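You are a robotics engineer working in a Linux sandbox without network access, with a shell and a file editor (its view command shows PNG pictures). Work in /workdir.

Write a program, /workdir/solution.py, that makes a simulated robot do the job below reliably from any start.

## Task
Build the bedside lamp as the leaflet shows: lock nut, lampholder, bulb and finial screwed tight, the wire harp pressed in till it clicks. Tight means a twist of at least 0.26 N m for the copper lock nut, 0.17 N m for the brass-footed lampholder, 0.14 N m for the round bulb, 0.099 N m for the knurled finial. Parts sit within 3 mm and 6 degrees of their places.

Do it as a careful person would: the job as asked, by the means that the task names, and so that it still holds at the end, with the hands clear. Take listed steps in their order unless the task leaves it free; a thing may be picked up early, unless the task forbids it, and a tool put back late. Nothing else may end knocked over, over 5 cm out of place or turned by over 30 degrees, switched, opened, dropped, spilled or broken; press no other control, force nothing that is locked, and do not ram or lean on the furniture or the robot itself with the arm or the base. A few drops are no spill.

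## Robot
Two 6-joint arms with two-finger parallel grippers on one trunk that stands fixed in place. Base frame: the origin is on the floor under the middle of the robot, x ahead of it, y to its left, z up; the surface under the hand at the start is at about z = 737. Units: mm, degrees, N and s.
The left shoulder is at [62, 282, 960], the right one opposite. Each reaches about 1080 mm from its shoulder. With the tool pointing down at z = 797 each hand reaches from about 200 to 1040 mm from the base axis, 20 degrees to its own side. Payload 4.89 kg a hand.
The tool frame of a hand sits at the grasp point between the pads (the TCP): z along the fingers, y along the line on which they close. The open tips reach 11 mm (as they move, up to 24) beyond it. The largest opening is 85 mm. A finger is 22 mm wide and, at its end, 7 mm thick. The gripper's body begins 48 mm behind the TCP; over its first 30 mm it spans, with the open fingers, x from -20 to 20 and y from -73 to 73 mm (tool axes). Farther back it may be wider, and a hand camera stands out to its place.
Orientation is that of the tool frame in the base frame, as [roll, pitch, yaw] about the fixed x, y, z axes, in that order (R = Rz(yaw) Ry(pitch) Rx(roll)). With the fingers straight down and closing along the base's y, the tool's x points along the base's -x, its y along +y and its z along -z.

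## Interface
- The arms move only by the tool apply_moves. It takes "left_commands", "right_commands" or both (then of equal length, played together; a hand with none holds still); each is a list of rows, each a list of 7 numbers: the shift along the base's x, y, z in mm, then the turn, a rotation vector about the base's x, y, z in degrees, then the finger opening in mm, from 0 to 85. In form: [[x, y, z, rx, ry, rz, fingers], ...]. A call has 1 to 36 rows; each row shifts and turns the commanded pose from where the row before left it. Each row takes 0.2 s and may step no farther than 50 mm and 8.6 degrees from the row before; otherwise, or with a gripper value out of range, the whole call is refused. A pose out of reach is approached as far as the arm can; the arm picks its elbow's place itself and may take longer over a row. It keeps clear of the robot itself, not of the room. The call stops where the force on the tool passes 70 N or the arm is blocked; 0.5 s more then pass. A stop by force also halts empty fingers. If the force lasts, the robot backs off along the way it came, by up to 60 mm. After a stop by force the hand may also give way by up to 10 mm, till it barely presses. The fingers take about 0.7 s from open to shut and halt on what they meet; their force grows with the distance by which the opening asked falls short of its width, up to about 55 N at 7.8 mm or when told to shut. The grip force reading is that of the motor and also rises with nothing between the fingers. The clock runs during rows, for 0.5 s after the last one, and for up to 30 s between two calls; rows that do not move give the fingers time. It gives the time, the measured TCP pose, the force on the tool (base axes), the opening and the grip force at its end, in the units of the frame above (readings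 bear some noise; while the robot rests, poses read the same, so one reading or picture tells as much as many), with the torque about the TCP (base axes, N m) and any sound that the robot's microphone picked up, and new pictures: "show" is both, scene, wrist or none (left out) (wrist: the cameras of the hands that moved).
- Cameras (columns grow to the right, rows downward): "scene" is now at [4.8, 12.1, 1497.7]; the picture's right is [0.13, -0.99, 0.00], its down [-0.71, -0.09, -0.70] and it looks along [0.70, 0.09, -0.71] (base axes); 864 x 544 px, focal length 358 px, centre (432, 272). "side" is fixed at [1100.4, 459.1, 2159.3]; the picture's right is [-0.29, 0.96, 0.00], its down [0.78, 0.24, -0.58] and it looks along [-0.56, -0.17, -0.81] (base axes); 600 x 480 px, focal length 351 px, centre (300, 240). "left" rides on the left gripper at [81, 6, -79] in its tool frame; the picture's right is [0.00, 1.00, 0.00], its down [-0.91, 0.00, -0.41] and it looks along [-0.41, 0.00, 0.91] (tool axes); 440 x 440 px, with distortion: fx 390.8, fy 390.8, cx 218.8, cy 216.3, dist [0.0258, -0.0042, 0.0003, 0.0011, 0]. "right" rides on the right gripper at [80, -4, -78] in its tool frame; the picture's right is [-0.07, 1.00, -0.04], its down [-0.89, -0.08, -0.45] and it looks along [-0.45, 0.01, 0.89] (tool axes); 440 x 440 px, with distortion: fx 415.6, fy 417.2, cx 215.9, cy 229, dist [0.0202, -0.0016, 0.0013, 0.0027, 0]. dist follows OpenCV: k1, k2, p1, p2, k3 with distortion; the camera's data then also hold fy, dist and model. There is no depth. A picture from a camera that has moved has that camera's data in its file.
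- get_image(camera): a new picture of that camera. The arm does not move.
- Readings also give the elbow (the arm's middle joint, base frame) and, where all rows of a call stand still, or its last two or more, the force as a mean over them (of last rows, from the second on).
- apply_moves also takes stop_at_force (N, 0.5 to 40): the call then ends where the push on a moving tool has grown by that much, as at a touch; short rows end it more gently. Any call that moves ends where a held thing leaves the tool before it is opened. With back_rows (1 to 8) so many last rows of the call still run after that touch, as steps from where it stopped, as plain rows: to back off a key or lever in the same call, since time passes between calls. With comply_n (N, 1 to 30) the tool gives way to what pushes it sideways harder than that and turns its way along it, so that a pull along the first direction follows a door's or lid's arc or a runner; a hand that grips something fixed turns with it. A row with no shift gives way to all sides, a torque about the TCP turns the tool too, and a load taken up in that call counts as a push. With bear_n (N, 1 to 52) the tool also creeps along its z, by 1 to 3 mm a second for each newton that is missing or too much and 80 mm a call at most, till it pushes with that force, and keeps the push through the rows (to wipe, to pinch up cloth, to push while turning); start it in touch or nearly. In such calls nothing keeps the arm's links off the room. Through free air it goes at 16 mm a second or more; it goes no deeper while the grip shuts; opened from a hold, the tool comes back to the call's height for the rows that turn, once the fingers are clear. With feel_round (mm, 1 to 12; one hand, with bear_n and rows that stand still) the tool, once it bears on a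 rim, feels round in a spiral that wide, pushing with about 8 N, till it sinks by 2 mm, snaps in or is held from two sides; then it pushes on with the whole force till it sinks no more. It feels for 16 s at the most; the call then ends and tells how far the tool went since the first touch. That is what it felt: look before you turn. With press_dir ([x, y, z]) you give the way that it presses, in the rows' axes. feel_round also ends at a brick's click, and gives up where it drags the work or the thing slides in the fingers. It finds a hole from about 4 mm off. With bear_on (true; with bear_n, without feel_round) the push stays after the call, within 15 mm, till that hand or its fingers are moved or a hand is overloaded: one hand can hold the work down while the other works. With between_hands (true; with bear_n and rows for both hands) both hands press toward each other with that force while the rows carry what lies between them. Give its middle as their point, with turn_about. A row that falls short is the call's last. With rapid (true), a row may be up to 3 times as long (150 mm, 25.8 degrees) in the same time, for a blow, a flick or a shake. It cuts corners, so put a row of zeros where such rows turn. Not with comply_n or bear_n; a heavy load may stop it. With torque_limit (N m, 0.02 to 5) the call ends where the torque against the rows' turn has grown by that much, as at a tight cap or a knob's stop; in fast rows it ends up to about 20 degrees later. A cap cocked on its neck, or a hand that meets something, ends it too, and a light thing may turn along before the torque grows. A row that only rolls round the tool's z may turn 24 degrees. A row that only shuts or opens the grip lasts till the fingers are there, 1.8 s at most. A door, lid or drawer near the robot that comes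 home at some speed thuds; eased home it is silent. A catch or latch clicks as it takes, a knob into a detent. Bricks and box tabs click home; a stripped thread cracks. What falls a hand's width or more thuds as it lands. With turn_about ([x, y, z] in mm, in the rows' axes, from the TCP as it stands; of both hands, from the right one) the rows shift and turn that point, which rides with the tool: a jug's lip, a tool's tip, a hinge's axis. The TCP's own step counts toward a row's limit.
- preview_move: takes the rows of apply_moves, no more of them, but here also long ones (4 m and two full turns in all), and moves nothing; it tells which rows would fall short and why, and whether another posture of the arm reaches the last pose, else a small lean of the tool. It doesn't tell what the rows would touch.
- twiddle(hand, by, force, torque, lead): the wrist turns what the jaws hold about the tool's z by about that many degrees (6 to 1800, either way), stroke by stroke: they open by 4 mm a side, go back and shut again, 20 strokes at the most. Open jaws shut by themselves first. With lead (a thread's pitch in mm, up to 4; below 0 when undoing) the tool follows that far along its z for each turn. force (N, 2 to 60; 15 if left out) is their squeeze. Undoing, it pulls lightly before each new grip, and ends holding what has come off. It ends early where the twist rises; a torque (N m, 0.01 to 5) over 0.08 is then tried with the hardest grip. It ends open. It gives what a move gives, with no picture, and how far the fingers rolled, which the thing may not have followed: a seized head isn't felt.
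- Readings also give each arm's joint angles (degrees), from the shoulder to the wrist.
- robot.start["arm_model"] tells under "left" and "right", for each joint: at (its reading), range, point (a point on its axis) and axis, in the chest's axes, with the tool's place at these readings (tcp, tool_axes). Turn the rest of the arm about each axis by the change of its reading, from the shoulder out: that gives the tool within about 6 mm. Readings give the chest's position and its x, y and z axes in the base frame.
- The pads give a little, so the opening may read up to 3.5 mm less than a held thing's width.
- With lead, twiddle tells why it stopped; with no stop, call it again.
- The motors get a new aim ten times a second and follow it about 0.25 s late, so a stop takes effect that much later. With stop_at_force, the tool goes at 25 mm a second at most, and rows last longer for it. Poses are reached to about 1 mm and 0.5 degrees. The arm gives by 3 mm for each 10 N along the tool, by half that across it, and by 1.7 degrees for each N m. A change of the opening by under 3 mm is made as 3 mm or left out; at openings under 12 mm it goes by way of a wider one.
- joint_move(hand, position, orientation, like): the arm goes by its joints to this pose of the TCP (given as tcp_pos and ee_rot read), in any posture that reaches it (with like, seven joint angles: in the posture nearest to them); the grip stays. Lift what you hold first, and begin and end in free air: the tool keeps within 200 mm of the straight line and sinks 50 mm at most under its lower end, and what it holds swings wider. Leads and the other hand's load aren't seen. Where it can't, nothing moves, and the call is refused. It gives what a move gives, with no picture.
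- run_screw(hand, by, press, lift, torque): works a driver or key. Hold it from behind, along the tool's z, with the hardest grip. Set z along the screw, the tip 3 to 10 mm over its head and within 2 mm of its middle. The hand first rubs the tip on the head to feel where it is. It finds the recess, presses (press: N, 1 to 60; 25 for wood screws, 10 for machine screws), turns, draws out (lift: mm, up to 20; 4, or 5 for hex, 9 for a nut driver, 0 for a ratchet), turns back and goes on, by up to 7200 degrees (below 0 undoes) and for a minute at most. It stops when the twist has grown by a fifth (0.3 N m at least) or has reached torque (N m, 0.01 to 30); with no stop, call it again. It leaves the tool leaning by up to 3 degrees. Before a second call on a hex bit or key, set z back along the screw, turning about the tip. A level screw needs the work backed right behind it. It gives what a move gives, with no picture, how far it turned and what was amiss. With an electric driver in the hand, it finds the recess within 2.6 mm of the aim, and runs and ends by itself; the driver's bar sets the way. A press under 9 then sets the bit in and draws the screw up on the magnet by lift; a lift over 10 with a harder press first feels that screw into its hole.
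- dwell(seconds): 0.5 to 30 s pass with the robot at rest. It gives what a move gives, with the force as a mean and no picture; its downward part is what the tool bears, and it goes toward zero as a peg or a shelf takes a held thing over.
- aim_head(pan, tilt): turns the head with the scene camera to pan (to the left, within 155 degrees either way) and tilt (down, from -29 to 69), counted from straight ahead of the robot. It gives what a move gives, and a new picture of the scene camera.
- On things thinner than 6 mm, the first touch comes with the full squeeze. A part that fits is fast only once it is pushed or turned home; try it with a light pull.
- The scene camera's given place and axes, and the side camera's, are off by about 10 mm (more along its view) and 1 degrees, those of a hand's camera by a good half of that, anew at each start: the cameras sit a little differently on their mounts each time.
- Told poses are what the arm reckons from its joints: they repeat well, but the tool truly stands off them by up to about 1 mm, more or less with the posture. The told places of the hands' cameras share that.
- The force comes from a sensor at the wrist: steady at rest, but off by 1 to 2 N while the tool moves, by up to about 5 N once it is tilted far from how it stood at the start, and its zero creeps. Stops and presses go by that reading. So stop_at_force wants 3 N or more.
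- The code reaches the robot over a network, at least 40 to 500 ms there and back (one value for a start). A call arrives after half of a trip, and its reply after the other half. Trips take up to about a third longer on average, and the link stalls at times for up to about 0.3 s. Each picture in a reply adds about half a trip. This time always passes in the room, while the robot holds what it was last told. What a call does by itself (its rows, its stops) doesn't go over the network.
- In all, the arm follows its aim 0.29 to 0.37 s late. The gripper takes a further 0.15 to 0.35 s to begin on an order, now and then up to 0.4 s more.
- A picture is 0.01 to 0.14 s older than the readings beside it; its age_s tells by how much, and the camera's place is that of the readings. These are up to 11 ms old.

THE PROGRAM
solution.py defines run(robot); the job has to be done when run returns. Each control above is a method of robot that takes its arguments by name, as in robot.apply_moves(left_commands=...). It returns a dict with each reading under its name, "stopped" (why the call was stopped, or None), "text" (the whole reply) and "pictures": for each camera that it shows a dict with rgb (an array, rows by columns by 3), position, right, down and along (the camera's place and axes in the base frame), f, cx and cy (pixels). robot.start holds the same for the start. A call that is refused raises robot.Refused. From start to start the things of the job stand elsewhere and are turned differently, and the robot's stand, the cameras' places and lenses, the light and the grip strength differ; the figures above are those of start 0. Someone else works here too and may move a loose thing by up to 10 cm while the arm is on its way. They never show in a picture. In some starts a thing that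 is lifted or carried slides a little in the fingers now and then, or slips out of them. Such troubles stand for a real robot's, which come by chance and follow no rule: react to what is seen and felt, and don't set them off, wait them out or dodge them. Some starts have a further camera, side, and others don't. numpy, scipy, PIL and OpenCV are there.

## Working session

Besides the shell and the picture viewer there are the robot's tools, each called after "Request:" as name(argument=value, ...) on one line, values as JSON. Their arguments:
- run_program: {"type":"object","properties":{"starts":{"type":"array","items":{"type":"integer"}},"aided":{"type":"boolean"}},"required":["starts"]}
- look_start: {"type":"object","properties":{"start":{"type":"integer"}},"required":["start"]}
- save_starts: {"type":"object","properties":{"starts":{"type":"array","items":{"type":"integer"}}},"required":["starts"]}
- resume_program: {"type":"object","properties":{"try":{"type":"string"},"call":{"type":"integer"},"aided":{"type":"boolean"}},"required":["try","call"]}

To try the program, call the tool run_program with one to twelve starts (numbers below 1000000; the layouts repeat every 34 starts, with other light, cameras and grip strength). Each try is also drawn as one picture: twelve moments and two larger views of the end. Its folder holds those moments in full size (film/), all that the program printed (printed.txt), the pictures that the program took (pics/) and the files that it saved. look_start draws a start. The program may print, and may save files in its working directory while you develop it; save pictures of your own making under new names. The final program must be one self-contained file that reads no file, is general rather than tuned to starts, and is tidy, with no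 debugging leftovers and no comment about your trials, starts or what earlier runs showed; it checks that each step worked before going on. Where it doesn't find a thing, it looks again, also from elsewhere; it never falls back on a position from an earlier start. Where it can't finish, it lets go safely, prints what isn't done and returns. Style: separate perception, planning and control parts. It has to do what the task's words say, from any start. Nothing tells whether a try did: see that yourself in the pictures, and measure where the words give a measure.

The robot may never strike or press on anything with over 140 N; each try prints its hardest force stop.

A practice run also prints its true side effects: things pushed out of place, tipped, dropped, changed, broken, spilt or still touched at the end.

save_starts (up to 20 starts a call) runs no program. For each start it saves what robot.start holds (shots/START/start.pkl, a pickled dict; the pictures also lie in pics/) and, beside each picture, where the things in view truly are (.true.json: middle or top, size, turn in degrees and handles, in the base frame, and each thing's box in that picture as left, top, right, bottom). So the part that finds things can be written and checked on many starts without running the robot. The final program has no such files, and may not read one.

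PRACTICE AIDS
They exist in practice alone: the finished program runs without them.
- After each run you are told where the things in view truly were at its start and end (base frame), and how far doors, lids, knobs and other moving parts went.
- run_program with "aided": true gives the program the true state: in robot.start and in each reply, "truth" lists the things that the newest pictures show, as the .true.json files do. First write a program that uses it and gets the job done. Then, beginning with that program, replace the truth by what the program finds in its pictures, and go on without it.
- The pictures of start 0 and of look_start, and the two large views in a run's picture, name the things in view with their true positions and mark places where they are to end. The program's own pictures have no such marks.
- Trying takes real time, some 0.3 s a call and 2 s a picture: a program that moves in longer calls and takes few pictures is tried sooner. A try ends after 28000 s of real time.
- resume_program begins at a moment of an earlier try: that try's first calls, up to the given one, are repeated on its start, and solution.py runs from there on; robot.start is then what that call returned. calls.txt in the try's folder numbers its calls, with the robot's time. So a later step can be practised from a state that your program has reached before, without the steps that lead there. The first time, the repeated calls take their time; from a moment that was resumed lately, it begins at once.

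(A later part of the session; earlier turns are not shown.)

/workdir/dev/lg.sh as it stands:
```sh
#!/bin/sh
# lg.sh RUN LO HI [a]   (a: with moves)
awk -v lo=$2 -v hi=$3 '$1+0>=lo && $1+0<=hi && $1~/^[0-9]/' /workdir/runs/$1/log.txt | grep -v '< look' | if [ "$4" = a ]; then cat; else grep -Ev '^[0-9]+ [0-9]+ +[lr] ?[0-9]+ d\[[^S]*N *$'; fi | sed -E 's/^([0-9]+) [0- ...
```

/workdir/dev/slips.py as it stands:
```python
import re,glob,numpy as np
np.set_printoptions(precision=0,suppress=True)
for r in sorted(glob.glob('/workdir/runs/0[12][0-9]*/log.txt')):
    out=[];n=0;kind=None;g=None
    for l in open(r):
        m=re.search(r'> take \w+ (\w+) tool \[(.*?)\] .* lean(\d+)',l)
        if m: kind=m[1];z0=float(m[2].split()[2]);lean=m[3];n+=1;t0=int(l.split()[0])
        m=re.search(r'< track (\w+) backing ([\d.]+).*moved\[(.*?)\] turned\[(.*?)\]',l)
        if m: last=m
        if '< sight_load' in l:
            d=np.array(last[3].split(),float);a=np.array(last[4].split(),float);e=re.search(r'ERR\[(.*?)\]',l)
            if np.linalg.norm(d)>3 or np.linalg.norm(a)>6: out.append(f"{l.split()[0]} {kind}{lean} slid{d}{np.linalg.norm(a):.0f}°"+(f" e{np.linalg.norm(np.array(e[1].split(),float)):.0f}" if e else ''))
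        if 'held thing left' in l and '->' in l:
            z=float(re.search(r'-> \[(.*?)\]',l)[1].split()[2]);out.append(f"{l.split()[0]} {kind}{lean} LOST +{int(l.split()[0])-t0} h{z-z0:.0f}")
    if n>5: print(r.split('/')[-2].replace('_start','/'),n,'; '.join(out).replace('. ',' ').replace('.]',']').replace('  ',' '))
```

Request:
run_program(starts=[47,48,59,60,61,62,63,64,65], aided=true)

```text
start 47: the program ran to its end; ended at 1609 s after 783 calls; force stops 0; side effects: none; picture: runs/028_start47/film.png
truly, at the start (base frame, mm): round lamp foot middle [834.0, 36.0, 829.0], turned 172.0 degrees; brass foot cup middle [822.0, 152.0, 746.0], turned -20.0 degrees; maple barrel middle [713.0, 196.0, 754.0], turned 89.0 degrees; brass ring middle [628.0, 288.0, 744.0], turned -28.0 degrees; glazed ball middle [663.0, -218.0, 761.0], turned 149.0 degrees; brass ring middle [798.0, -180.0, 744.0], turned -155.0 degrees; walnut cone middle [957.0, -98.0, 753.0], turned -82.0 degrees; black neck sleeve middle [844.0, 243.0, 747.0], turned -18.0 degrees; harp saddle middle [890.0, 179.0, 748.0], turned 127.0 degrees; linen shade middle [871.0, 399.0, 785.0], turned -95.0 degrees; copper lock nut middle [728.0, 314.0, 745.0], turned 23.0 degrees; brass-footed lampholder middle [691.0, 15.0, 755.0], turned 131.0 degrees; round bulb middle [673.0, -164.0, 757.0], turned -146.0 degrees; wire harp middle [880.0, -110.0, 807.0], turned -92.0 degrees; knurled finial middle [947.0, 21.0, 748.0], turned -131.0 degrees; lantern pane middle [639.0, 511.0, 804.0], turned -92.0 degrees
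truly, at the end (base frame, mm): round lamp foot middle [666.0, 161.0, 829.0], turned 171.0 degrees; brass foot cup middle [666.0, 161.0, 767.0], turned 24.0 degrees; maple barrel middle [666.0, 161.0, 785.0], turned 118.0 degrees; glazed ball middle [665.0, 160.0, 826.0], turned 115.0 degrees; walnut cone middle [666.0, 161.0, 866.0], turned -71.0 degrees; harp saddle middle [666.0, 160.0, 898.0], turned -155.0 degrees; linen shade middle [667.0, 160.0, 973.0], turned -15.0 degrees; brass-footed lampholder middle [666.0, 161.0, 930.0], turned -91.0 degrees; round bulb middle [666.0, 161.0, 965.0], turned -74.0 degrees; wire harp middle [666.0, 160.0, 957.0], turned -156.0 degrees; knurled finial middle [666.0, 160.0, 1026.0], turned 167.0 degrees; lantern pane middle [639.0, 511.0, 804.0], turned -92.0 degrees; copper roof middle [526.0, 486.0, 773.0], turned -87.0 degrees; lantern pane middle [687.0, 509.0, 804.0], turned -92.0 degrees; roof ball middle [520.0, 636.0, 755.0], turned 81.0 degrees; lantern pane middle [729.0, 508.0, 804.0], turned -92.0 degrees
The nut is tight at 0.50 N m.
The lampholder is tight at 0.62 N m.
The bulb is tight at 0.58 N m.
Snag: stopped in row 5 (left hand): the held thing left the tool; the commanded pose is now the measured one.
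The finial is tight at 0.26 N m.
The lamp is built.
calls 783 clock 1609 cpu 190

start 48: the program ran to its end; ended at 1928 s after 922 calls; force stops 0; side effects: none; picture: runs/028_start48/film.png
truly, at the start (base frame, mm): round lamp foot middle [834.0, 189.0, 837.0], turned -72.0 degrees; brass foot cup middle [725.0, -70.0, 748.0], turned 116.0 degrees; maple barrel middle [693.0, 239.0, 756.0], turned 64.0 degrees; brass ring middle [683.0, -31.0, 746.0], turned -163.0 degrees; glazed ball middle [841.0, -168.0, 764.0], turned 79.0 degrees; brass ring middle [963.0, 119.0, 746.0], turned -51.0 degrees; walnut cone middle [842.0, 81.0, 755.0], turned 67.0 degrees; black neck sleeve middle [754.0, 283.0, 749.0], turned 74.0 degrees; harp saddle middle [810.0, -28.0, 750.0], turned -62.0 degrees; linen shade middle [868.0, 396.0, 790.0], turned 106.0 degrees; copper lock nut middle [715.0, 58.0, 747.0], turned -64.0 degrees; brass-footed lampholder middle [638.0, 368.0, 757.0], turned 27.0 degrees; round bulb middle [749.0, -71.0, 768.0], turned 11.0 degrees; wire harp middle [914.0, -28.0, 813.0], turned -86.0 degrees; knurled finial middle [968.0, 41.0, 750.0], turned -167.0 degrees; lantern pane middle [603.0, 560.0, 810.0], turned -86.0 degrees
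truly, at the end (base frame, mm): round lamp foot middle [680.0, 159.0, 837.0], turned -78.0 degrees; brass foot cup middle [680.0, 159.0, 770.0], turned 140.0 degrees; maple barrel middle [680.0, 159.0, 790.0], turned 103.0 degrees; brass ring middle [680.0, 159.0, 808.0], turned -155.0 degrees; glazed ball middle [679.0, 159.0, 834.0], turned 89.0 degrees; brass ring middle [680.0, 159.0, 859.0], turned -102.0 degrees; walnut cone middle [680.0, 159.0, 876.0], turned 104.0 degrees; black neck sleeve middle [680.0, 159.0, 896.0], turned 68.0 degrees; harp saddle middle [680.0, 159.0, 911.0], turned 27.0 degrees; linen shade middle [680.0, 159.0, 991.0], turned 113.0 degrees; brass-footed lampholder middle [680.0, 159.0, 945.0], turned -92.0 degrees; round bulb middle [680.0, 159.0, 983.0], turned 95.0 degrees; wire harp middle [680.0, 159.0, 974.0], turned -153.0 degrees; knurled finial middle [680.0, 159.0, 1047.0], turned -23.0 degrees; lantern pane middle [603.0, 560.0, 810.0], turned -86.0 degrees; copper roof middle [497.0, 542.0, 771.0], turned -73.0 degrees
Snag: stopped in row 4 (right hand): the held thing left the tool; the commanded pose is now the measured one.
Snag: the ring is not where it was.
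Snag: stopped in row 6 (right hand): the held thing left the tool; the commanded pose is now the measured one.
Snag: stopped in row 7 (right hand): the held thing left the tool; the commanded pose is now the measured one.
The nut is tight at 0.38 N m.
The lampholder is tight at 0.46 N m.
The bulb is tight at 0.44 N m.
The finial is tight at 0.27 N m.
The lamp is built.
calls 922 clock 1928 cpu 304

start 59: the program ran to its end; ended at 672 s after 301 calls; force stops 0; side effects: none; picture: runs/028_start59/film.png
truly, at the start (base frame, mm): round lamp foot middle [790.0, 100.0, 827.0], turned 113.0 degrees; brass foot cup middle [809.0, -10.0, 744.0], turned -178.0 degrees; maple barrel middle [681.0, 387.0, 752.0], turned 168.0 degrees; brass ring middle [621.0, 252.0, 742.0], turned -158.0 degrees; glazed ball middle [718.0, 285.0, 759.0], turned -108.0 degrees; brass ring middle [943.0, 138.0, 742.0], turned 168.0 degrees; walnut cone middle [670.0, -61.0, 751.0], turned 72.0 degrees; black neck sleeve middle [619.0, 327.0, 745.0], turned 10.0 degrees; harp saddle middle [691.0, -189.0, 746.0], turned 83.0 degrees; linen shade middle [884.0, 331.0, 783.0], turned 100.0 degrees; copper lock nut middle [649.0, 173.0, 743.0], turned -45.0 degrees; brass-footed lampholder middle [654.0, -3.0, 753.0], turned 2.0 degrees; round bulb middle [833.0, -164.0, 755.0], turned -99.0 degrees; wire harp middle [887.0, -73.0, 806.0], turned -90.0 degrees; knurled finial middle [859.0, -220.0, 746.0], turned 118.0 degrees; lantern pane middle [631.0, 540.0, 801.0], turned -90.0 degrees
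truly, at the end (base frame, mm): round lamp foot middle [737.0, 120.0, 827.0], turned 113.0 degrees; brass foot cup middle [719.0, 452.0, 744.0], turned 163.0 degrees; maple barrel middle [769.0, -69.0, 752.0], turned 125.0 degrees; brass ring middle [621.0, 252.0, 742.0], turned -158.0 degrees; glazed ball middle [718.0, 285.0, 759.0], turned -108.0 degrees; brass ring middle [943.0, 138.0, 742.0], turned 168.0 degrees; walnut cone middle [670.0, -61.0, 751.0], turned 72.0 degrees; black neck sleeve middle [619.0, 327.0, 745.0], turned 10.0 degrees; harp saddle middle [691.0, -189.0, 746.0], turned 83.0 degrees; linen shade middle [884.0, 331.0, 783.0], turned 100.0 degrees; copper lock nut middle [649.0, 173.0, 743.0], turned -45.0 degrees; brass-footed lampholder middle [654.0, -3.0, 753.0], turned 2.0 degrees; round bulb middle [833.0, -164.0, 755.0], turned -99.0 degrees; wire harp middle [887.0, -73.0, 806.0], turned -90.0 degrees; knurled finial middle [859.0, -220.0, 746.0], turned 118.0 degrees; lantern pane middle [631.0, 540.0, 801.0], turned -90.0 degrees
Snag: stopped in row 14 (right hand): the held thing left the tool; the commanded pose is now the measured one.
Snag: no hand can get at the cup.
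Snag: no hand can get at the cup.
Snag: no hand can get at the cup.
Snag: no hand can get at the cup.
Snag: no hand can get at the cup.
Snag: no hand can get at the cup.
Snag: no hand can get at the cup.
Snag: no hand can get at the cup.
Not done: cup, barrel, ring, ball, ring, cone, sleeve, saddle, nut, lampholder, bulb, harp, shade, finial.
calls 301 clock 672 cpu 176

start 60: the program ran to its end; ended at 2295 s after 1103 calls; force stops 0; side effects: none; picture: runs/028_start60/film.png
truly, at the start (base frame, mm): round lamp foot middle [887.0, 121.0, 831.0], turned 45.0 degrees; brass foot cup middle [693.0, 127.0, 740.0], turned 56.0 degrees; maple barrel middle [680.0, -152.0, 748.0], turned -118.0 degrees; brass ring middle [624.0, -137.0, 738.0], turned -52.0 degrees; glazed ball middle [645.0, -45.0, 756.0], turned -26.0 degrees; brass ring middle [639.0, -225.0, 738.0], turned 167.0 degrees; walnut cone middle [781.0, -235.0, 747.0], turned -105.0 degrees; black neck sleeve middle [877.0, -267.0, 741.0], turned -51.0 degrees; harp saddle middle [736.0, -144.0, 742.0], turned -79.0 degrees; linen shade middle [832.0, 323.0, 783.0], turned -53.0 degrees; copper lock nut middle [692.0, 58.0, 739.0], turned 7.0 degrees; brass-footed lampholder middle [729.0, -32.0, 749.0], turned 118.0 degrees; round bulb middle [802.0, -140.0, 759.0], turned 141.0 degrees; wire harp middle [889.0, -109.0, 807.0], turned -90.0 degrees; knurled finial middle [955.0, -169.0, 742.0], turned 127.0 degrees; orange duster middle [785.0, -455.0, 735.0], its own corners [[633.0, -324.0, 734.0], [651.0, -605.0, 734.0], [938.0, -587.0, 734.0], [920.0, -305.0, 734.0]], 99% lying open
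truly, at the end (base frame, mm): round lamp foot middle [754.0, 147.0, 831.0], turned 45.0 degrees; brass foot cup middle [754.0, 147.0, 762.0], turned 58.0 degrees; maple barrel middle [754.0, 146.0, 783.0], turned -141.0 degrees; glazed ball middle [754.0, 147.0, 828.0], turned 18.0 degrees; walnut cone middle [754.0, 146.0, 872.0], turned -151.0 degrees; black neck sleeve middle [754.0, 147.0, 892.0], turned -81.0 degrees; harp saddle middle [754.0, 147.0, 907.0], turned -151.0 degrees; linen shade middle [754.0, 147.0, 990.0], turned 117.0 degrees; brass-footed lampholder middle [754.0, 147.0, 942.0], turned -24.0 degrees; round bulb middle [754.0, 147.0, 981.0], turned -111.0 degrees; wire harp middle [754.0, 147.0, 972.0], turned 29.0 degrees; knurled finial middle [754.0, 147.0, 1048.0], turned 92.0 degrees; lantern pane middle [629.0, 501.0, 800.0], turned -90.0 degrees; copper roof middle [503.0, 524.0, 766.0], turned -41.0 degrees; lantern pane middle [679.0, 501.0, 800.0], turned -90.0 degrees; lantern pane middle [717.0, 501.0, 800.0], turned -90.0 degrees
Snag: stopped in row 7 (left hand): the held thing left the tool; the commanded pose is now the measured one.
Snag: stopped in row 1 (right hand): the held thing left the tool; the commanded pose is now the measured one.
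Snag: stopped in row 1 (left hand): the held thing left the tool; the commanded pose is now the measured one.
Snag: the cup is not where it was.
The nut is tight at 0.51 N m.
Snag: stopped in row 7 (left hand): the held thing left the tool; the commanded pose is now the measured one.
Snag: the arm fell short of a pose.
Snag: stopped in row 7 (left hand): the held thing left the tool; the commanded pose is now the measured one.
The lampholder is tight at 0.40 N m.
Snag: the bulb has not met its thread.
The bulb is tight at 0.49 N m.
Snag: stopped in row 18 (left hand): the held thing left the tool; the commanded pose is now the measured one.
Snag: stopped in row 9 (left hand): the held thing left the tool; the commanded pose is now the measured one.
The finial is tight at 0.30 N m.
The lamp is built.
calls 1103 clock 2295 cpu 242

start 61: the program ran to its end; ended at 1568 s after 748 calls; force stops 0; side effects: none; picture: runs/028_start61/film.png
truly, at the start (base frame, mm): round lamp foot middle [834.0, 84.0, 831.0], turned 24.0 degrees; brass foot cup middle [738.0, -35.0, 746.0], turned -153.0 degrees; maple barrel middle [841.0, 222.0, 754.0], turned 161.0 degrees; brass ring middle [833.0, -100.0, 744.0], turned 142.0 degrees; glazed ball middle [652.0, 272.0, 761.0], turned -84.0 degrees; brass ring middle [711.0, 173.0, 744.0], turned -133.0 degrees; walnut cone middle [811.0, -17.0, 753.0], turned 105.0 degrees; black neck sleeve middle [668.0, 363.0, 747.0], turned -156.0 degrees; harp saddle middle [729.0, -157.0, 748.0], turned -4.0 degrees; linen shade middle [820.0, 352.0, 786.0], turned -121.0 degrees; copper lock nut middle [950.0, 81.0, 745.0], turned -75.0 degrees; brass-footed lampholder middle [654.0, 439.0, 755.0], turned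 -16.0 degrees; round bulb middle [704.0, 5.0, 760.0], turned 13.0 degrees; wire harp middle [905.0, -47.0, 809.0], turned -88.0 degrees; knurled finial middle [675.0, -110.0, 748.0], turned 56.0 degrees; orange duster middle [818.0, -395.0, 742.0], its own corners [[660.0, -271.0, 741.0], [691.0, -551.0, 741.0], [976.0, -519.0, 741.0], [945.0, -239.0, 741.0]], 99% lying open
truly, at the end (base frame, mm): round lamp foot middle [730.0, 68.0, 831.0], turned 22.0 degrees; brass foot cup middle [730.0, 67.0, 767.0], turned -140.0 degrees; maple barrel middle [730.0, 68.0, 786.0], turned 54.0 degrees; glazed ball middle [730.0, 67.0, 828.0], turned -72.0 degrees; walnut cone middle [729.0, 67.0, 869.0], turned 101.0 degrees; black neck sleeve middle [729.0, 68.0, 888.0], turned -174.0 degrees; harp saddle middle [729.0, 68.0, 902.0], turned 26.0 degrees; linen shade middle [729.0, 69.0, 979.0], turned -126.0 degrees; brass-footed lampholder middle [730.0, 68.0, 934.0], turned -74.0 degrees; round bulb middle [730.0, 68.0, 971.0], turned -138.0 degrees; wire harp middle [729.0, 68.0, 962.0], turned -154.0 degrees; knurled finial middle [729.0, 68.0, 1033.0], turned 131.0 degrees; lantern pane middle [626.0, 553.0, 803.0], turned -88.0 degrees; copper roof middle [514.0, 535.0, 769.0], turned -90.0 degrees; lantern pane middle [667.0, 555.0, 803.0], turned -88.0 degrees; lantern pane middle [703.0, 556.0, 803.0], turned -88.0 degrees
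Snag: the lamp met something on its way.
Snag: the arm fell short of a pose.
The nut is tight at 0.50 N m.
The lampholder is tight at 0.73 N m.
The bulb is tight at 0.48 N m.
The finial is tight at 0.26 N m.
The lamp is built.
calls 748 clock 1568 cpu 205

start 62: the program ran to its end; ended at 1675 s after 680 calls; force stops 0; side effects: none; picture: runs/028_start62/film.png
truly, at the start (base frame, mm): round lamp foot middle [874.0, 251.0, 836.0], turned 89.0 degrees; brass foot cup middle [618.0, 211.0, 750.0], turned 6.0 degrees; maple barrel middle [685.0, 225.0, 758.0], turned 115.0 degrees; brass ring middle [931.0, 344.0, 748.0], turned -56.0 degrees; glazed ball middle [607.0, 372.0, 766.0], turned -93.0 degrees; brass ring middle [770.0, 307.0, 748.0], turned 42.0 degrees; walnut cone middle [759.0, 70.0, 757.0], turned 137.0 degrees; black neck sleeve middle [745.0, 166.0, 751.0], turned -112.0 degrees; harp saddle middle [840.0, -60.0, 752.0], turned 57.0 degrees; linen shade middle [767.0, 423.0, 791.0], turned -87.0 degrees; copper lock nut middle [580.0, 445.0, 749.0], turned -21.0 degrees; brass-footed lampholder middle [684.0, -4.0, 760.0], turned 143.0 degrees; round bulb middle [988.0, 37.0, 761.0], turned 25.0 degrees; wire harp middle [898.0, 29.0, 813.0], turned -83.0 degrees; knurled finial middle [696.0, 98.0, 752.0], turned -44.0 degrees; lantern pane middle [615.0, 611.0, 809.0], turned -83.0 degrees
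truly, at the end (base frame, mm): round lamp foot middle [649.0, 245.0, 836.0], turned 84.0 degrees; brass foot cup middle [650.0, 245.0, 772.0], turned -33.0 degrees; maple barrel middle [649.0, 245.0, 791.0], turned 125.0 degrees; brass ring middle [650.0, 245.0, 858.0], turned -77.0 degrees; glazed ball middle [649.0, 244.0, 833.0], turned -99.0 degrees; brass ring middle [650.0, 245.0, 808.0], turned -7.0 degrees; walnut cone middle [650.0, 244.0, 874.0], turned 145.0 degrees; black neck sleeve middle [649.0, 244.0, 894.0], turned -117.0 degrees; harp saddle middle [650.0, 245.0, 908.0], turned 35.0 degrees; linen shade middle [649.0, 244.0, 985.0], turned -116.0 degrees; brass-footed lampholder middle [649.0, 245.0, 940.0], turned 83.0 degrees; round bulb middle [649.0, 245.0, 977.0], turned -2.0 degrees; wire harp middle [650.0, 245.0, 968.0], turned 36.0 degrees; knurled finial middle [650.0, 245.0, 1040.0], turned 126.0 degrees; lantern pane middle [566.0, 606.0, 809.0], turned -83.0 degrees; lantern pane middle [615.0, 611.0, 809.0], turned -83.0 degrees
The nut is tight at 0.50 N m.
The lampholder is tight at 0.52 N m.
The bulb is tight at 0.49 N m.
The finial is tight at 0.27 N m.
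The lamp is built.
calls 680 clock 1675 cpu 198

start 63: the program ran to its end; ended at 1807 s after 882 calls; force stops 0; side effects: none; picture: runs/028_start63/film.png
truly, at the start (base frame, mm): round lamp foot middle [872.0, 47.0, 838.0], turned 100.0 degrees; brass foot cup middle [714.0, 22.0, 749.0], turned -121.0 degrees; maple barrel middle [771.0, 130.0, 757.0], turned 3.0 degrees; brass ring middle [962.0, -115.0, 747.0], turned -33.0 degrees; glazed ball middle [685.0, 209.0, 765.0], turned -82.0 degrees; brass ring middle [760.0, -347.0, 747.0], turned -135.0 degrees; walnut cone middle [710.0, -184.0, 756.0], turned -22.0 degrees; black neck sleeve middle [744.0, -58.0, 750.0], turned -57.0 degrees; harp saddle middle [779.0, -129.0, 751.0], turned -98.0 degrees; linen shade middle [937.0, 327.0, 791.0], turned 4.0 degrees; copper lock nut middle [894.0, 225.0, 748.0], turned 6.0 degrees; brass-footed lampholder middle [752.0, 287.0, 758.0], turned -97.0 degrees; round bulb middle [851.0, -192.0, 760.0], turned 43.0 degrees; wire harp middle [904.0, -188.0, 815.0], turned -96.0 degrees; knurled finial middle [762.0, -231.0, 751.0], turned 103.0 degrees; copper roof middle [580.0, 455.0, 774.0], turned -135.0 degrees
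truly, at the end (base frame, mm): round lamp foot middle [732.0, 73.0, 838.0], turned 98.0 degrees; brass foot cup middle [732.0, 74.0, 771.0], turned -124.0 degrees; maple barrel middle [732.0, 74.0, 791.0], turned 1.0 degrees; glazed ball middle [733.0, 74.0, 835.0], turned -69.0 degrees; walnut cone middle [732.0, 74.0, 879.0], turned -14.0 degrees; harp saddle middle [732.0, 73.0, 914.0], turned -153.0 degrees; linen shade middle [731.0, 72.0, 995.0], turned -99.0 degrees; brass-footed lampholder middle [732.0, 73.0, 948.0], turned -94.0 degrees; round bulb middle [732.0, 73.0, 986.0], turned 46.0 degrees; wire harp middle [732.0, 73.0, 977.0], turned -154.0 degrees; knurled finial middle [732.0, 73.0, 1052.0], turned 63.0 degrees; copper roof middle [580.0, 455.0, 774.0], turned -135.0 degrees; lantern pane middle [709.0, 443.0, 801.0], turned -96.0 degrees; lantern pane middle [753.0, 439.0, 801.0], turned -96.0 degrees; roof ball middle [678.0, 581.0, 757.0], turned 60.0 degrees; lantern pane middle [792.0, 435.0, 801.0], turned -96.0 degrees
Snag: the lamp met something on its way.
The nut is tight at 0.49 N m.
Snag: stopped in row 5 (left hand): the held thing left the tool; the commanded pose is now the measured one.
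Snag: stopped in row 6 (right hand): the held thing left the tool; the commanded pose is now the measured one.
The lampholder is tight at 0.69 N m.
The bulb is tight at 0.57 N m.
The finial is tight at 0.28 N m.
The lamp is built.
calls 882 clock 1807 cpu 186

start 64: the program ran to its end; ended at 1770 s after 877 calls; force stops 0; side effects: none; picture: runs/028_start64/film.png
truly, at the start (base frame, mm): round lamp foot middle [809.0, 126.0, 828.0], turned -85.0 degrees; brass foot cup middle [699.0, 137.0, 745.0], turned 90.0 degrees; maple barrel middle [697.0, -31.0, 753.0], turned 93.0 degrees; brass ring middle [921.0, 286.0, 744.0], turned 144.0 degrees; glazed ball middle [676.0, 321.0, 760.0], turned -23.0 degrees; brass ring middle [715.0, 254.0, 744.0], turned -174.0 degrees; walnut cone middle [957.0, 181.0, 752.0], turned -4.0 degrees; black neck sleeve middle [696.0, 440.0, 746.0], turned 0.0 degrees; harp saddle middle [859.0, -84.0, 747.0], turned -73.0 degrees; linen shade middle [835.0, 387.0, 784.0], turned 148.0 degrees; copper lock nut middle [594.0, 357.0, 744.0], turned 82.0 degrees; brass-footed lampholder middle [825.0, 254.0, 754.0], turned 67.0 degrees; round bulb middle [818.0, -138.0, 756.0], turned -53.0 degrees; wire harp middle [908.0, -5.0, 806.0], turned -83.0 degrees; knurled finial middle [745.0, -144.0, 747.0], turned -26.0 degrees; lantern pane middle [625.0, 578.0, 802.0], turned -83.0 degrees
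truly, at the end (base frame, mm): round lamp foot middle [734.0, 97.0, 828.0], turned -88.0 degrees; brass foot cup middle [734.0, 97.0, 766.0], turned 87.0 degrees; maple barrel middle [734.0, 96.0, 784.0], turned 104.0 degrees; glazed ball middle [734.0, 97.0, 825.0], turned 64.0 degrees; walnut cone middle [735.0, 97.0, 865.0], turned -21.0 degrees; black neck sleeve middle [735.0, 97.0, 884.0], turned -34.0 degrees; harp saddle middle [735.0, 97.0, 898.0], turned -156.0 degrees; linen shade middle [735.0, 97.0, 972.0], turned 111.0 degrees; brass-footed lampholder middle [734.0, 97.0, 929.0], turned -141.0 degrees; round bulb middle [734.0, 97.0, 965.0], turned -126.0 degrees; wire harp middle [735.0, 97.0, 956.0], turned -156.0 degrees; knurled finial middle [735.0, 97.0, 1025.0], turned 20.0 degrees; lantern pane middle [577.0, 572.0, 802.0], turned -83.0 degrees; lantern pane middle [625.0, 578.0, 802.0], turned -83.0 degrees; copper roof middle [474.0, 575.0, 773.0], turned -85.0 degrees; lantern pane middle [660.0, 582.0, 802.0], turned -83.0 degrees
The nut is tight at 0.49 N m.
The lampholder is tight at 0.80 N m.
The bulb is tight at 0.52 N m.
The finial is tight at 0.26 N m.
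The lamp is built.
calls 877 clock 1770 cpu 218

start 65: the program ran to its end; ended at 1550 s after 706 calls; force stops 0; side effects: none; picture: runs/028_start65/film.png
truly, at the start (base frame, mm): round lamp foot middle [803.0, 206.0, 840.0], turned -78.0 degrees; brass foot cup middle [667.0, 283.0, 750.0], turned 154.0 degrees; maple barrel middle [992.0, 71.0, 758.0], turned -97.0 degrees; brass ring middle [931.0, 179.0, 748.0], turned -38.0 degrees; glazed ball middle [806.0, 62.0, 766.0], turned -4.0 degrees; brass ring middle [710.0, 94.0, 748.0], turned -40.0 degrees; walnut cone middle [670.0, 443.0, 757.0], turned 114.0 degrees; black neck sleeve middle [837.0, -2.0, 751.0], turned 28.0 degrees; harp saddle middle [685.0, 20.0, 752.0], turned -62.0 degrees; linen shade middle [837.0, 420.0, 792.0], turned 36.0 degrees; copper lock nut middle [710.0, 191.0, 749.0], turned 178.0 degrees; brass-footed lampholder middle [590.0, 399.0, 760.0], turned 57.0 degrees; round bulb middle [658.0, 134.0, 761.0], turned -34.0 degrees; wire harp middle [898.0, 63.0, 816.0], turned -84.0 degrees; knurled finial middle [766.0, -34.0, 752.0], turned -56.0 degrees; lantern pane middle [574.0, 641.0, 806.0], turned -84.0 degrees
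truly, at the end (base frame, mm): round lamp foot middle [804.0, 206.0, 840.0], turned -78.0 degrees; brass foot cup middle [804.0, 205.0, 772.0], turned 35.0 degrees; maple barrel middle [992.0, 71.0, 758.0], turned -97.0 degrees; brass ring middle [931.0, 179.0, 748.0], turned -38.0 degrees; glazed ball middle [806.0, 62.0, 766.0], turned -4.0 degrees; brass ring middle [710.0, 94.0, 748.0], turned -40.0 degrees; walnut cone middle [670.0, 443.0, 757.0], turned 114.0 degrees; black neck sleeve middle [837.0, -2.0, 751.0], turned 28.0 degrees; harp saddle middle [685.0, 20.0, 752.0], turned -62.0 degrees; linen shade middle [837.0, 420.0, 792.0], turned 36.0 degrees; copper lock nut middle [710.0, 191.0, 749.0], turned 178.0 degrees; brass-footed lampholder middle [590.0, 399.0, 760.0], turned 57.0 degrees; round bulb middle [658.0, 134.0, 761.0], turned -34.0 degrees; wire harp middle [898.0, 63.0, 816.0], turned -84.0 degrees; knurled finial middle [766.0, -34.0, 752.0], turned -56.0 degrees; lantern pane middle [574.0, 641.0, 806.0], turned -84.0 degrees
Snag: stopped in row 22 (right hand): the held thing left the tool; the commanded pose is now the measured one.
Snag: the cup does not sit in its place.
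Snag: the cup does not sit in its place.
Snag: the cup does not sit in its place.
Snag: the cup does not sit in its place.
Snag: the cup does not sit in its place.
Snag: the cup does not sit in its place.
Snag: the cup does not sit in its place.
Snag: the cup does not sit in its place.
Not done: cup, barrel, ring, ball, ring, cone, sleeve, saddle, nut, lampholder, bulb, harp, shade, finial.
calls 706 clock 1550 cpu 161
```

```bash
cd /workdir; python3 dev/slips.py 2>&1 | grep "^028" | cut -c1-330; for s in 59 65; do echo == $s; n=$(grep -m1 "left the tool" runs/028_start$s/log.txt | cut -d' ' -f1); W=170 dev/lg.sh 028_start$s $((n-9)) $((n+1)) a | cut -c1-170; done
```

```text
028/47 20 634 finial80 LOST +10 h9
028/48 23 142 ring40 LOST +9 h78; 244 cone0 slid[-0 -1 -4]0° e5; 326 saddle0 LOST +8 h44; 343 saddle0 LOST +7 h45; 528 lampholder50 slid[-1 -1 3]1° e2
028/60 31 57 cup40 LOST +8 h45; 97 cup138 LOST +7 h13; 156 cup133 LOST +6 h9; 179 cup132 slid[-3 -0 8]20° e1; 294 ring35 slid[ 0 -0 3]1° e1; 499 lampholder0 LOST +8 h45; 520 lampholder55 slid[-2 -0 3]1° e1; 575 lampholder34 LOST +7 h44; 701 bulb57 slid[ 7 -0 -3]0° e12; 705 bulb57 slid[ 5 -1 -10]0° e12; 716 bulb57 slid[ 4 -1 -7]9
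028/61 20 281 nut45 slid[2 1 1]8° e0; 405 lampholder0 slid[-0 -0 4]1° e1; 498 bulb45 slid[ 2 -0 -2]0° e4
028/62 17 
028/63 21 255 cone45 slid[-2 0 3]0° e2; 416 lampholder61 LOST +9 h85; 448 lampholder0 LOST +8 h44
028/64 18 129 ring35 slid[ 2 0 -2]2° e2
028/65 12 71 cup40 LOST +9 h216; 109 cup170 slid[4 0 2]2° e3
== 59
67 l 7 d[0 0 45 0 0 0] g20.4 -> [736.7 119.2 964.2] F[-0.3 -0.2 -0.1] Tz-0.01 w20.5 0.1N 
67 < plan_part right cup tool [807 -14.3 763.8] ax[18.4 31.9 -43.9] yaw-120.0 lean40 cost42 held[12.3 0 22.4] goal None
67 > take right cup tool [807 -14.3 763.8] ax[18.4 31.9 -43.9] yaw-120.0 lean40 cost42 held[12.3 0 22.4]
68 l14 d[-256.8 340.7 125.9 0 0 15] g20.4 -> [480.2 459.7 1090.4] F[-0.3 -0.4 0.1] Tz-0.02 w20.5 0.1N 
69 r 1 d[0 0 0 0 0 0] g61.6 -> [479.7 -459.9 1090.1] F[0.1 -0.2 1] Tz0.01 w62.3 0.0N 
70 r23 d[327 445.7 -281.2 19.2 -33.1 60] g61.6 -> [806.6 -14 809.2] F[1.2 -1.1 0] Tz0.18 w62.3 0.1N 
71 < track cup backing 0.82 hue 0.91 moved[-0 0.2 0.9] turned[0 0 0]
71 < sight_resting cup mid[809.4 -9.8 745.4] tilt0.0 dir0 ERR[0.4 0.2 1.4] Ttilt0 Tyaw-178.0
72 r 2 d[-0.5 -0.5 0 0 0 0] g61.6 -> [806.7 -15.1 809.3] F[0.9 -1 -0.2] Tz0.14 w62.3 0.1N 
73 r15 d[0 0 -44.7 0 0 0] g61.6 stop4 -> [806.3 -15 764.3] F[1.2 -1.4 -0.4] Tz0.18 w62.3 0.2N 
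74 r 1 d[0 0 0 0 0 0] g0.0 -> [806.4 -15.3 766.7] F[0.4 -1.1 2.3] Tz0.13 w50.8 72.0N 
75 r 7 d[0 0 45 0 0 0] g0.0 -> [806.1 -14.3 809.2] F[0.5 -0.4 -1.7] Tz0.05 w50.8 71.8N 
75 > put_on 
76 r14 d[-53.1 94.8 157.5 0 0 -30] g0.0 -> [753.3 79.4 965.8] F[1 -1 -1.4] Tz0.12 w7.8 1.7N STOP:row 14 (right held thing left the tool; the c heard: thud
76 !!SNAG in put_on stopped in row 14 (right hand): the held thing left the tool; the commanded pose is now the measured one
76 > put_back 
77 r 3 d[0 0 0 0 0 0] g0.0 -> [753.3 79.4 965.8] F[1.1 -1.1 -1.1] Tz0.14 w0.0 57.0N 
== 65
62 < find barrel 0.61 barrel mid[991.2 70.7 758.3] tilt0.0 dir0 ERR[-0.8 -0.3 0.3] Ttilt0 Tyaw-97.0
62 < survey table 744.7 scale 1.011
62 > build =========== cup
62 < plan_site [755 192.1 745.1] ['nut', 'bulb']
62 < plan_part right cup tool [661 281.5 768.7] ax[35.6 9.5 -43.9] yaw-165.0 lean40 cost38 held[11.5 0 21.8] goal None
62 > take right cup tool [661 281.5 768.7] ax[35.6 9.5 -43.9] yaw-165.0 lean40 cost38 held[11.5 0 21.8]
63 l21 d[-371.2 336.8 178.1 6.2 34.3 20.5] g85.0 -> [480.1 460.2 1090.7] F[-0.1 -0.7 -0.1] Tz0.00 w85.2 0.1N 
64 r 1 d[0 0 0 0 0 0] g65.6 -> [480 -460.2 1090] F[0.1 0 0.3] Tz0.00 w66.3 0.1N 
65 r28 d[181 741.5 -276.3 5.2 -39.6 15] g65.6 -> [660.7 281.5 813.7] F[-0.8 0.6 -0.2] Tz-0.06 w66.3 0.0N 
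66 < track cup backing 0.81 hue 0.91 moved[0.6 0.3 0.2] turned[0 0 0]
66 < sight_resting cup mid[666.7 283.2 750.9] tilt0.0 dir0 ERR[-0.3 0.2 0.9] Ttilt0 Tyaw154.0
67 r 2 d[0.9 0.4 0 0 0 0] g65.6 -> [661.8 281.7 813.9] F[-0.5 0.3 -0.2] Tz-0.02 w66.3 0.1N 
68 r15 d[0 0 -45.2 0 0 0] g65.6 stop4 -> [661.8 281.6 768.8] F[-1.2 0.3 -0.3] Tz-0.03 w66.3 0.0N 
69 r 1 d[0 0 0 0 0 0] g0.0 -> [661.7 281.7 769] F[-1.5 0.2 0.2] Tz-0.01 w54.9 82.9N 
70 r 7 d[0 0 45 0 0 0] g0.0 -> [661.7 281.8 813.2] F[-0.5 0.9 -1.9] Tz-0.06 w54.9 83.1N 
70 > put_on 
71 r22 d[157.6 -115.4 171.3 0 0 15] g0.0 -> [819.4 166.4 985.1] F[-1 0.7 -0.2] Tz-0.09 w42.8 1.2N STOP:row 22 (right held thing left the tool; the c heard: thud
71 !!SNAG in put_on stopped in row 22 (right hand): the held thing left the tool; the commanded pose is now the measured one
71 > put_back 
72 r 3 d[0 0 0 0 0 0] g0.0 -> [819.4 166.4 985.2] F[-1 0.5 -0.5] Tz-0.06 w0.0 49.1N 
```

```bash
cd /workdir; W=190 dev/lg.sh 028_start65 72 215 | grep -v "track\|> take\|locate_lamp\|> set_down\|> confirm" | uniq | cut -c1-190 | head -40; echo; W=190 dev/lg.sh 028_start59 77 140 | grep -v "track\|> take\|locate_lamp\|> set_down\|> confirm" | uniq | cut -c1-170 | head -12
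```

```text
73 > build =========== cup
81 < find cup 0.85 cup mid[884 155.3 750.7] tilt180.0 dir0 ERR[-1 0.3 0.7] Ttilt180 Tyaw-125.0
81 < plan_site [695.3 276 745.1] ['nut']
81 < plan_part None
81 > make_room 
85 < sight_resting harp mid[898.7 64.7 817.9] tilt1.4 dir-83 ERR[0.7 1.7 1.9] Ttilt1 Tyaw-84.0
93 < sight_resting cup mid[885 154.1 751.5] tilt180.0 dir0 ERR[-0 -0.9 1.5] Ttilt180 Tyaw-125.0
100 < locate_held backing 0.81 moved[0.7 0.5 0.9] turned[-0.1 -0.3 -0]
100 < sight_load cup mid[631.9 276.2 780] tilt179.7 dir-140 ERR[-2.1 0.2 1] Ttilt180 Tyaw95.0
102 l15 d[0 0 -29 0 0 0] g0.0 stop4 -> [634.5 275.9 768] F[0.2 -0.2 0.4] Tz-0.05 w56.7 84.1N STOP:row 14 (left touch
105 < sight_resting cup mid[632.9 276.2 750.8] tilt179.9 dir-140 ERR[-1.1 0.2 0.8] Ttilt180 Tyaw95.0
105 > put_back 
109 < locate_held backing 0.74 moved[3.5 0.4 2.6] turned[1.4 0 1]
109 < sight_load harp mid[898.4 64.6 852.3] tilt1.4 dir-85 ERR[1.4 1.6 2.3] Ttilt1 Tyaw-85.0
109 > enter [897 64.6 776.3] ax[1.4 0.1 57.3] yaw-83.3
112 < enter at [0.2 -0.2 -6.4]
113 r12 d[0 0 -23.4 0 0 0] g0.0 stop4 -> [896.6 54.5 884.8] F[-1.3 0.2 -1.1] Tz-0.13 w18.0 86.8N STOP:row 12 (right touch
113 < lower True over 0.6
116 < sight_resting harp mid[898.3 63.3 818.4] tilt1.4 dir-84 ERR[0.3 0.3 2.4] Ttilt2 Tyaw-84.0
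116 < plan_part right cup tool [630.3 275 768.6] ax[21.9 10.3 -51.9] yaw-154.8 lean155 cost12 held[2.4 -0 11.9] goal [674 -76.8 773.2] ax[-28.5 49.4 5] yaw-132.0
119 < sight_resting cup mid[633.7 276.3 751.2] tilt179.9 dir-140 ERR[-0.3 0.3 1.2] Ttilt180 Tyaw95.0
126 < locate_held backing 0.67 moved[-0.2 0.4 0.3] turned[-0.1 -0.5 0]
126 < sight_load cup mid[671.3 -71 803.9] tilt85.4 dir120 ERR[1.3 -0 1.9] Ttilt85 Tyaw32.0
128 r15 d[0 0 -29 0 0 0] g0.0 stop4 -> [680.3 -87.5 773.1] F[-2.1 -0.8 -1.4] Tz-0.38 w54.2 84.0N STOP:row 13 (right touch
131 < sight_resting None
138 < find cup 0.76 cup mid[651.4 -39.6 750.9] tilt0.0 dir0 ERR[1.4 0.4 0.9] Ttilt180 Tyaw16.0
138 < plan_part right cup tool [646.7 -40.9 768.5] ax[35.6 9.5 -43.9] yaw-165.0 lean40 cost34 held[11.5 -0 21.3] goal None
141 < sight_resting cup mid[653.1 -39.4 751.3] tilt0.0 dir0 ERR[3.1 0.6 1.3] Ttilt180 Tyaw16.0
145 > put_on 
149 < locate_held backing 0.68 moved[-0.7 0.1 -0.4] turned[-0.3 3.1 0.3]
149 < sight_load cup mid[781.5 242.4 967.7] tilt3.1 dir15 ERR[2.5 1.4 2.7] Ttilt180 Tyaw31.0
150 > enter [803.8 205.6 936.1] ax[0 0 57.3] yaw15.0
153 r 9 d[0 0 -8 0 0 0] g0.0 stop4 -> [797.8 202.8 961.4] F[-0.8 -0.2 0.1] Tz0.01 w53.9 82.7N STOP:row 5 (right touch
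156 < enter at [1.6 -0.1 -3.6]
157 r36 d[0 0 -161.2 0 0 0] g0.0 stop4 -> [800.1 203 936.6] F[-0.8 1 -1.7] Tz-0.08 w53.9 82.6N STOP:row 6 (right touch
160 r36 d[0 0 -147 0 0 0] g0.0 stop4 -> [800.9 203.2 792.6] F[-0.3 0.7 0.2] Tz-0.03 w53.9 83.2N STOP:row 36 (right touch
163 r 7 d[0 0 -5.7 0 0 0] g0.0 stop4 -> [801.1 203.3 792.6] F[-1.5 0.5 0.6] Tz-0.04 w53.9 82.5N STOP:row 4 (right touch
166 r 7 d[0 0 -5.7 0 0 0] g0.0 stop4 -> [801 202.7 792.6] F[-0.8 0.4 0.6] Tz-0.02 w53.9 83.1N STOP:row 5 (right touch
166 < lower True over 3.2
169 < find_on_lamp 0.75 over seat 4.7 cup mid[803.3 204.6 777.5] tilt0.2 dir-0 ERR[-0.7 -0.4 5.5] Ttilt180 Tyaw31.0

78 > build =========== cup
87 < find cup 0.04 cup mid[661 12 765.6] tilt89.9 dir110 ERR[-58 -440 21.6] Ttilt180 Tyaw163.0
87 > sweep 
127 < find cup 0.71 cup mid[719.4 451.8 745] tilt180.0 dir0 ERR[0.4 -0.2 1] Ttilt180 Tyaw163.0 (8.1s)
127 < plan_part None
127 > make_room 
130 < sight_resting barrel mid[680.8 387 752.1] tilt0.0 dir0 ERR[-0.2 0 0.1] Ttilt0 Tyaw168.0
137 < locate_held backing 0.64 moved[-0.2 0.4 -0.1] turned[0.1 -0 0]
137 < sight_load barrel mid[768.5 -69.4 783.1] tilt0.0 dir-40 ERR[-0.5 -0.4 0.1] Ttilt0 Tyaw125.0
139 l15 d[0 0 -29 0 0 0] g0.0 stop4 -> [767.6 -69.7 762.7] F[1.2 -0.6 0.9] Tz0.01 w44.0 67.5N STOP:row 14 (left touch
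```

```bash
cd /workdir; wc -l src/*.py; ls runs | tail -20; cat dev/lg.sh
```

```text
   135 src/00_head.py
   378 src/10_models.py
   825 src/20_perception.py
   558 src/30_planning.py
   343 src/40_control.py
   512 src/50_job.py
  2751 total
025_start54
026_start47
026_start48
026_start51
026_start53
026_start54
026_start56
026_start57
026_start58
026_start59
027_start54
028_start47
028_start48
028_start59
028_start60
028_start61
028_start62
028_start63
028_start64
028_start65
#!/bin/sh
# lg.sh RUN LO HI [a]   (a: with moves)
awk -v lo=$2 -v hi=$3 '$1+0>=lo && $1+0<=hi && $1~/^[0-9]/' /workdir/runs/$1/log.txt | grep -v '< look' | if [ "$4" = a ]; then cat; else grep -Ev '^[0-9]+ [0-9]+ +[lr] ?[0-9]+ d\[[^S]*N *$'; fi | sed -E 's/^([0-9]+) [0-9]+ +/\1 /; s/ \([0-4]\.[0-9]s\)//; s/force on the tool changed.*/touch/' | cut -c1-${W:-190}
```

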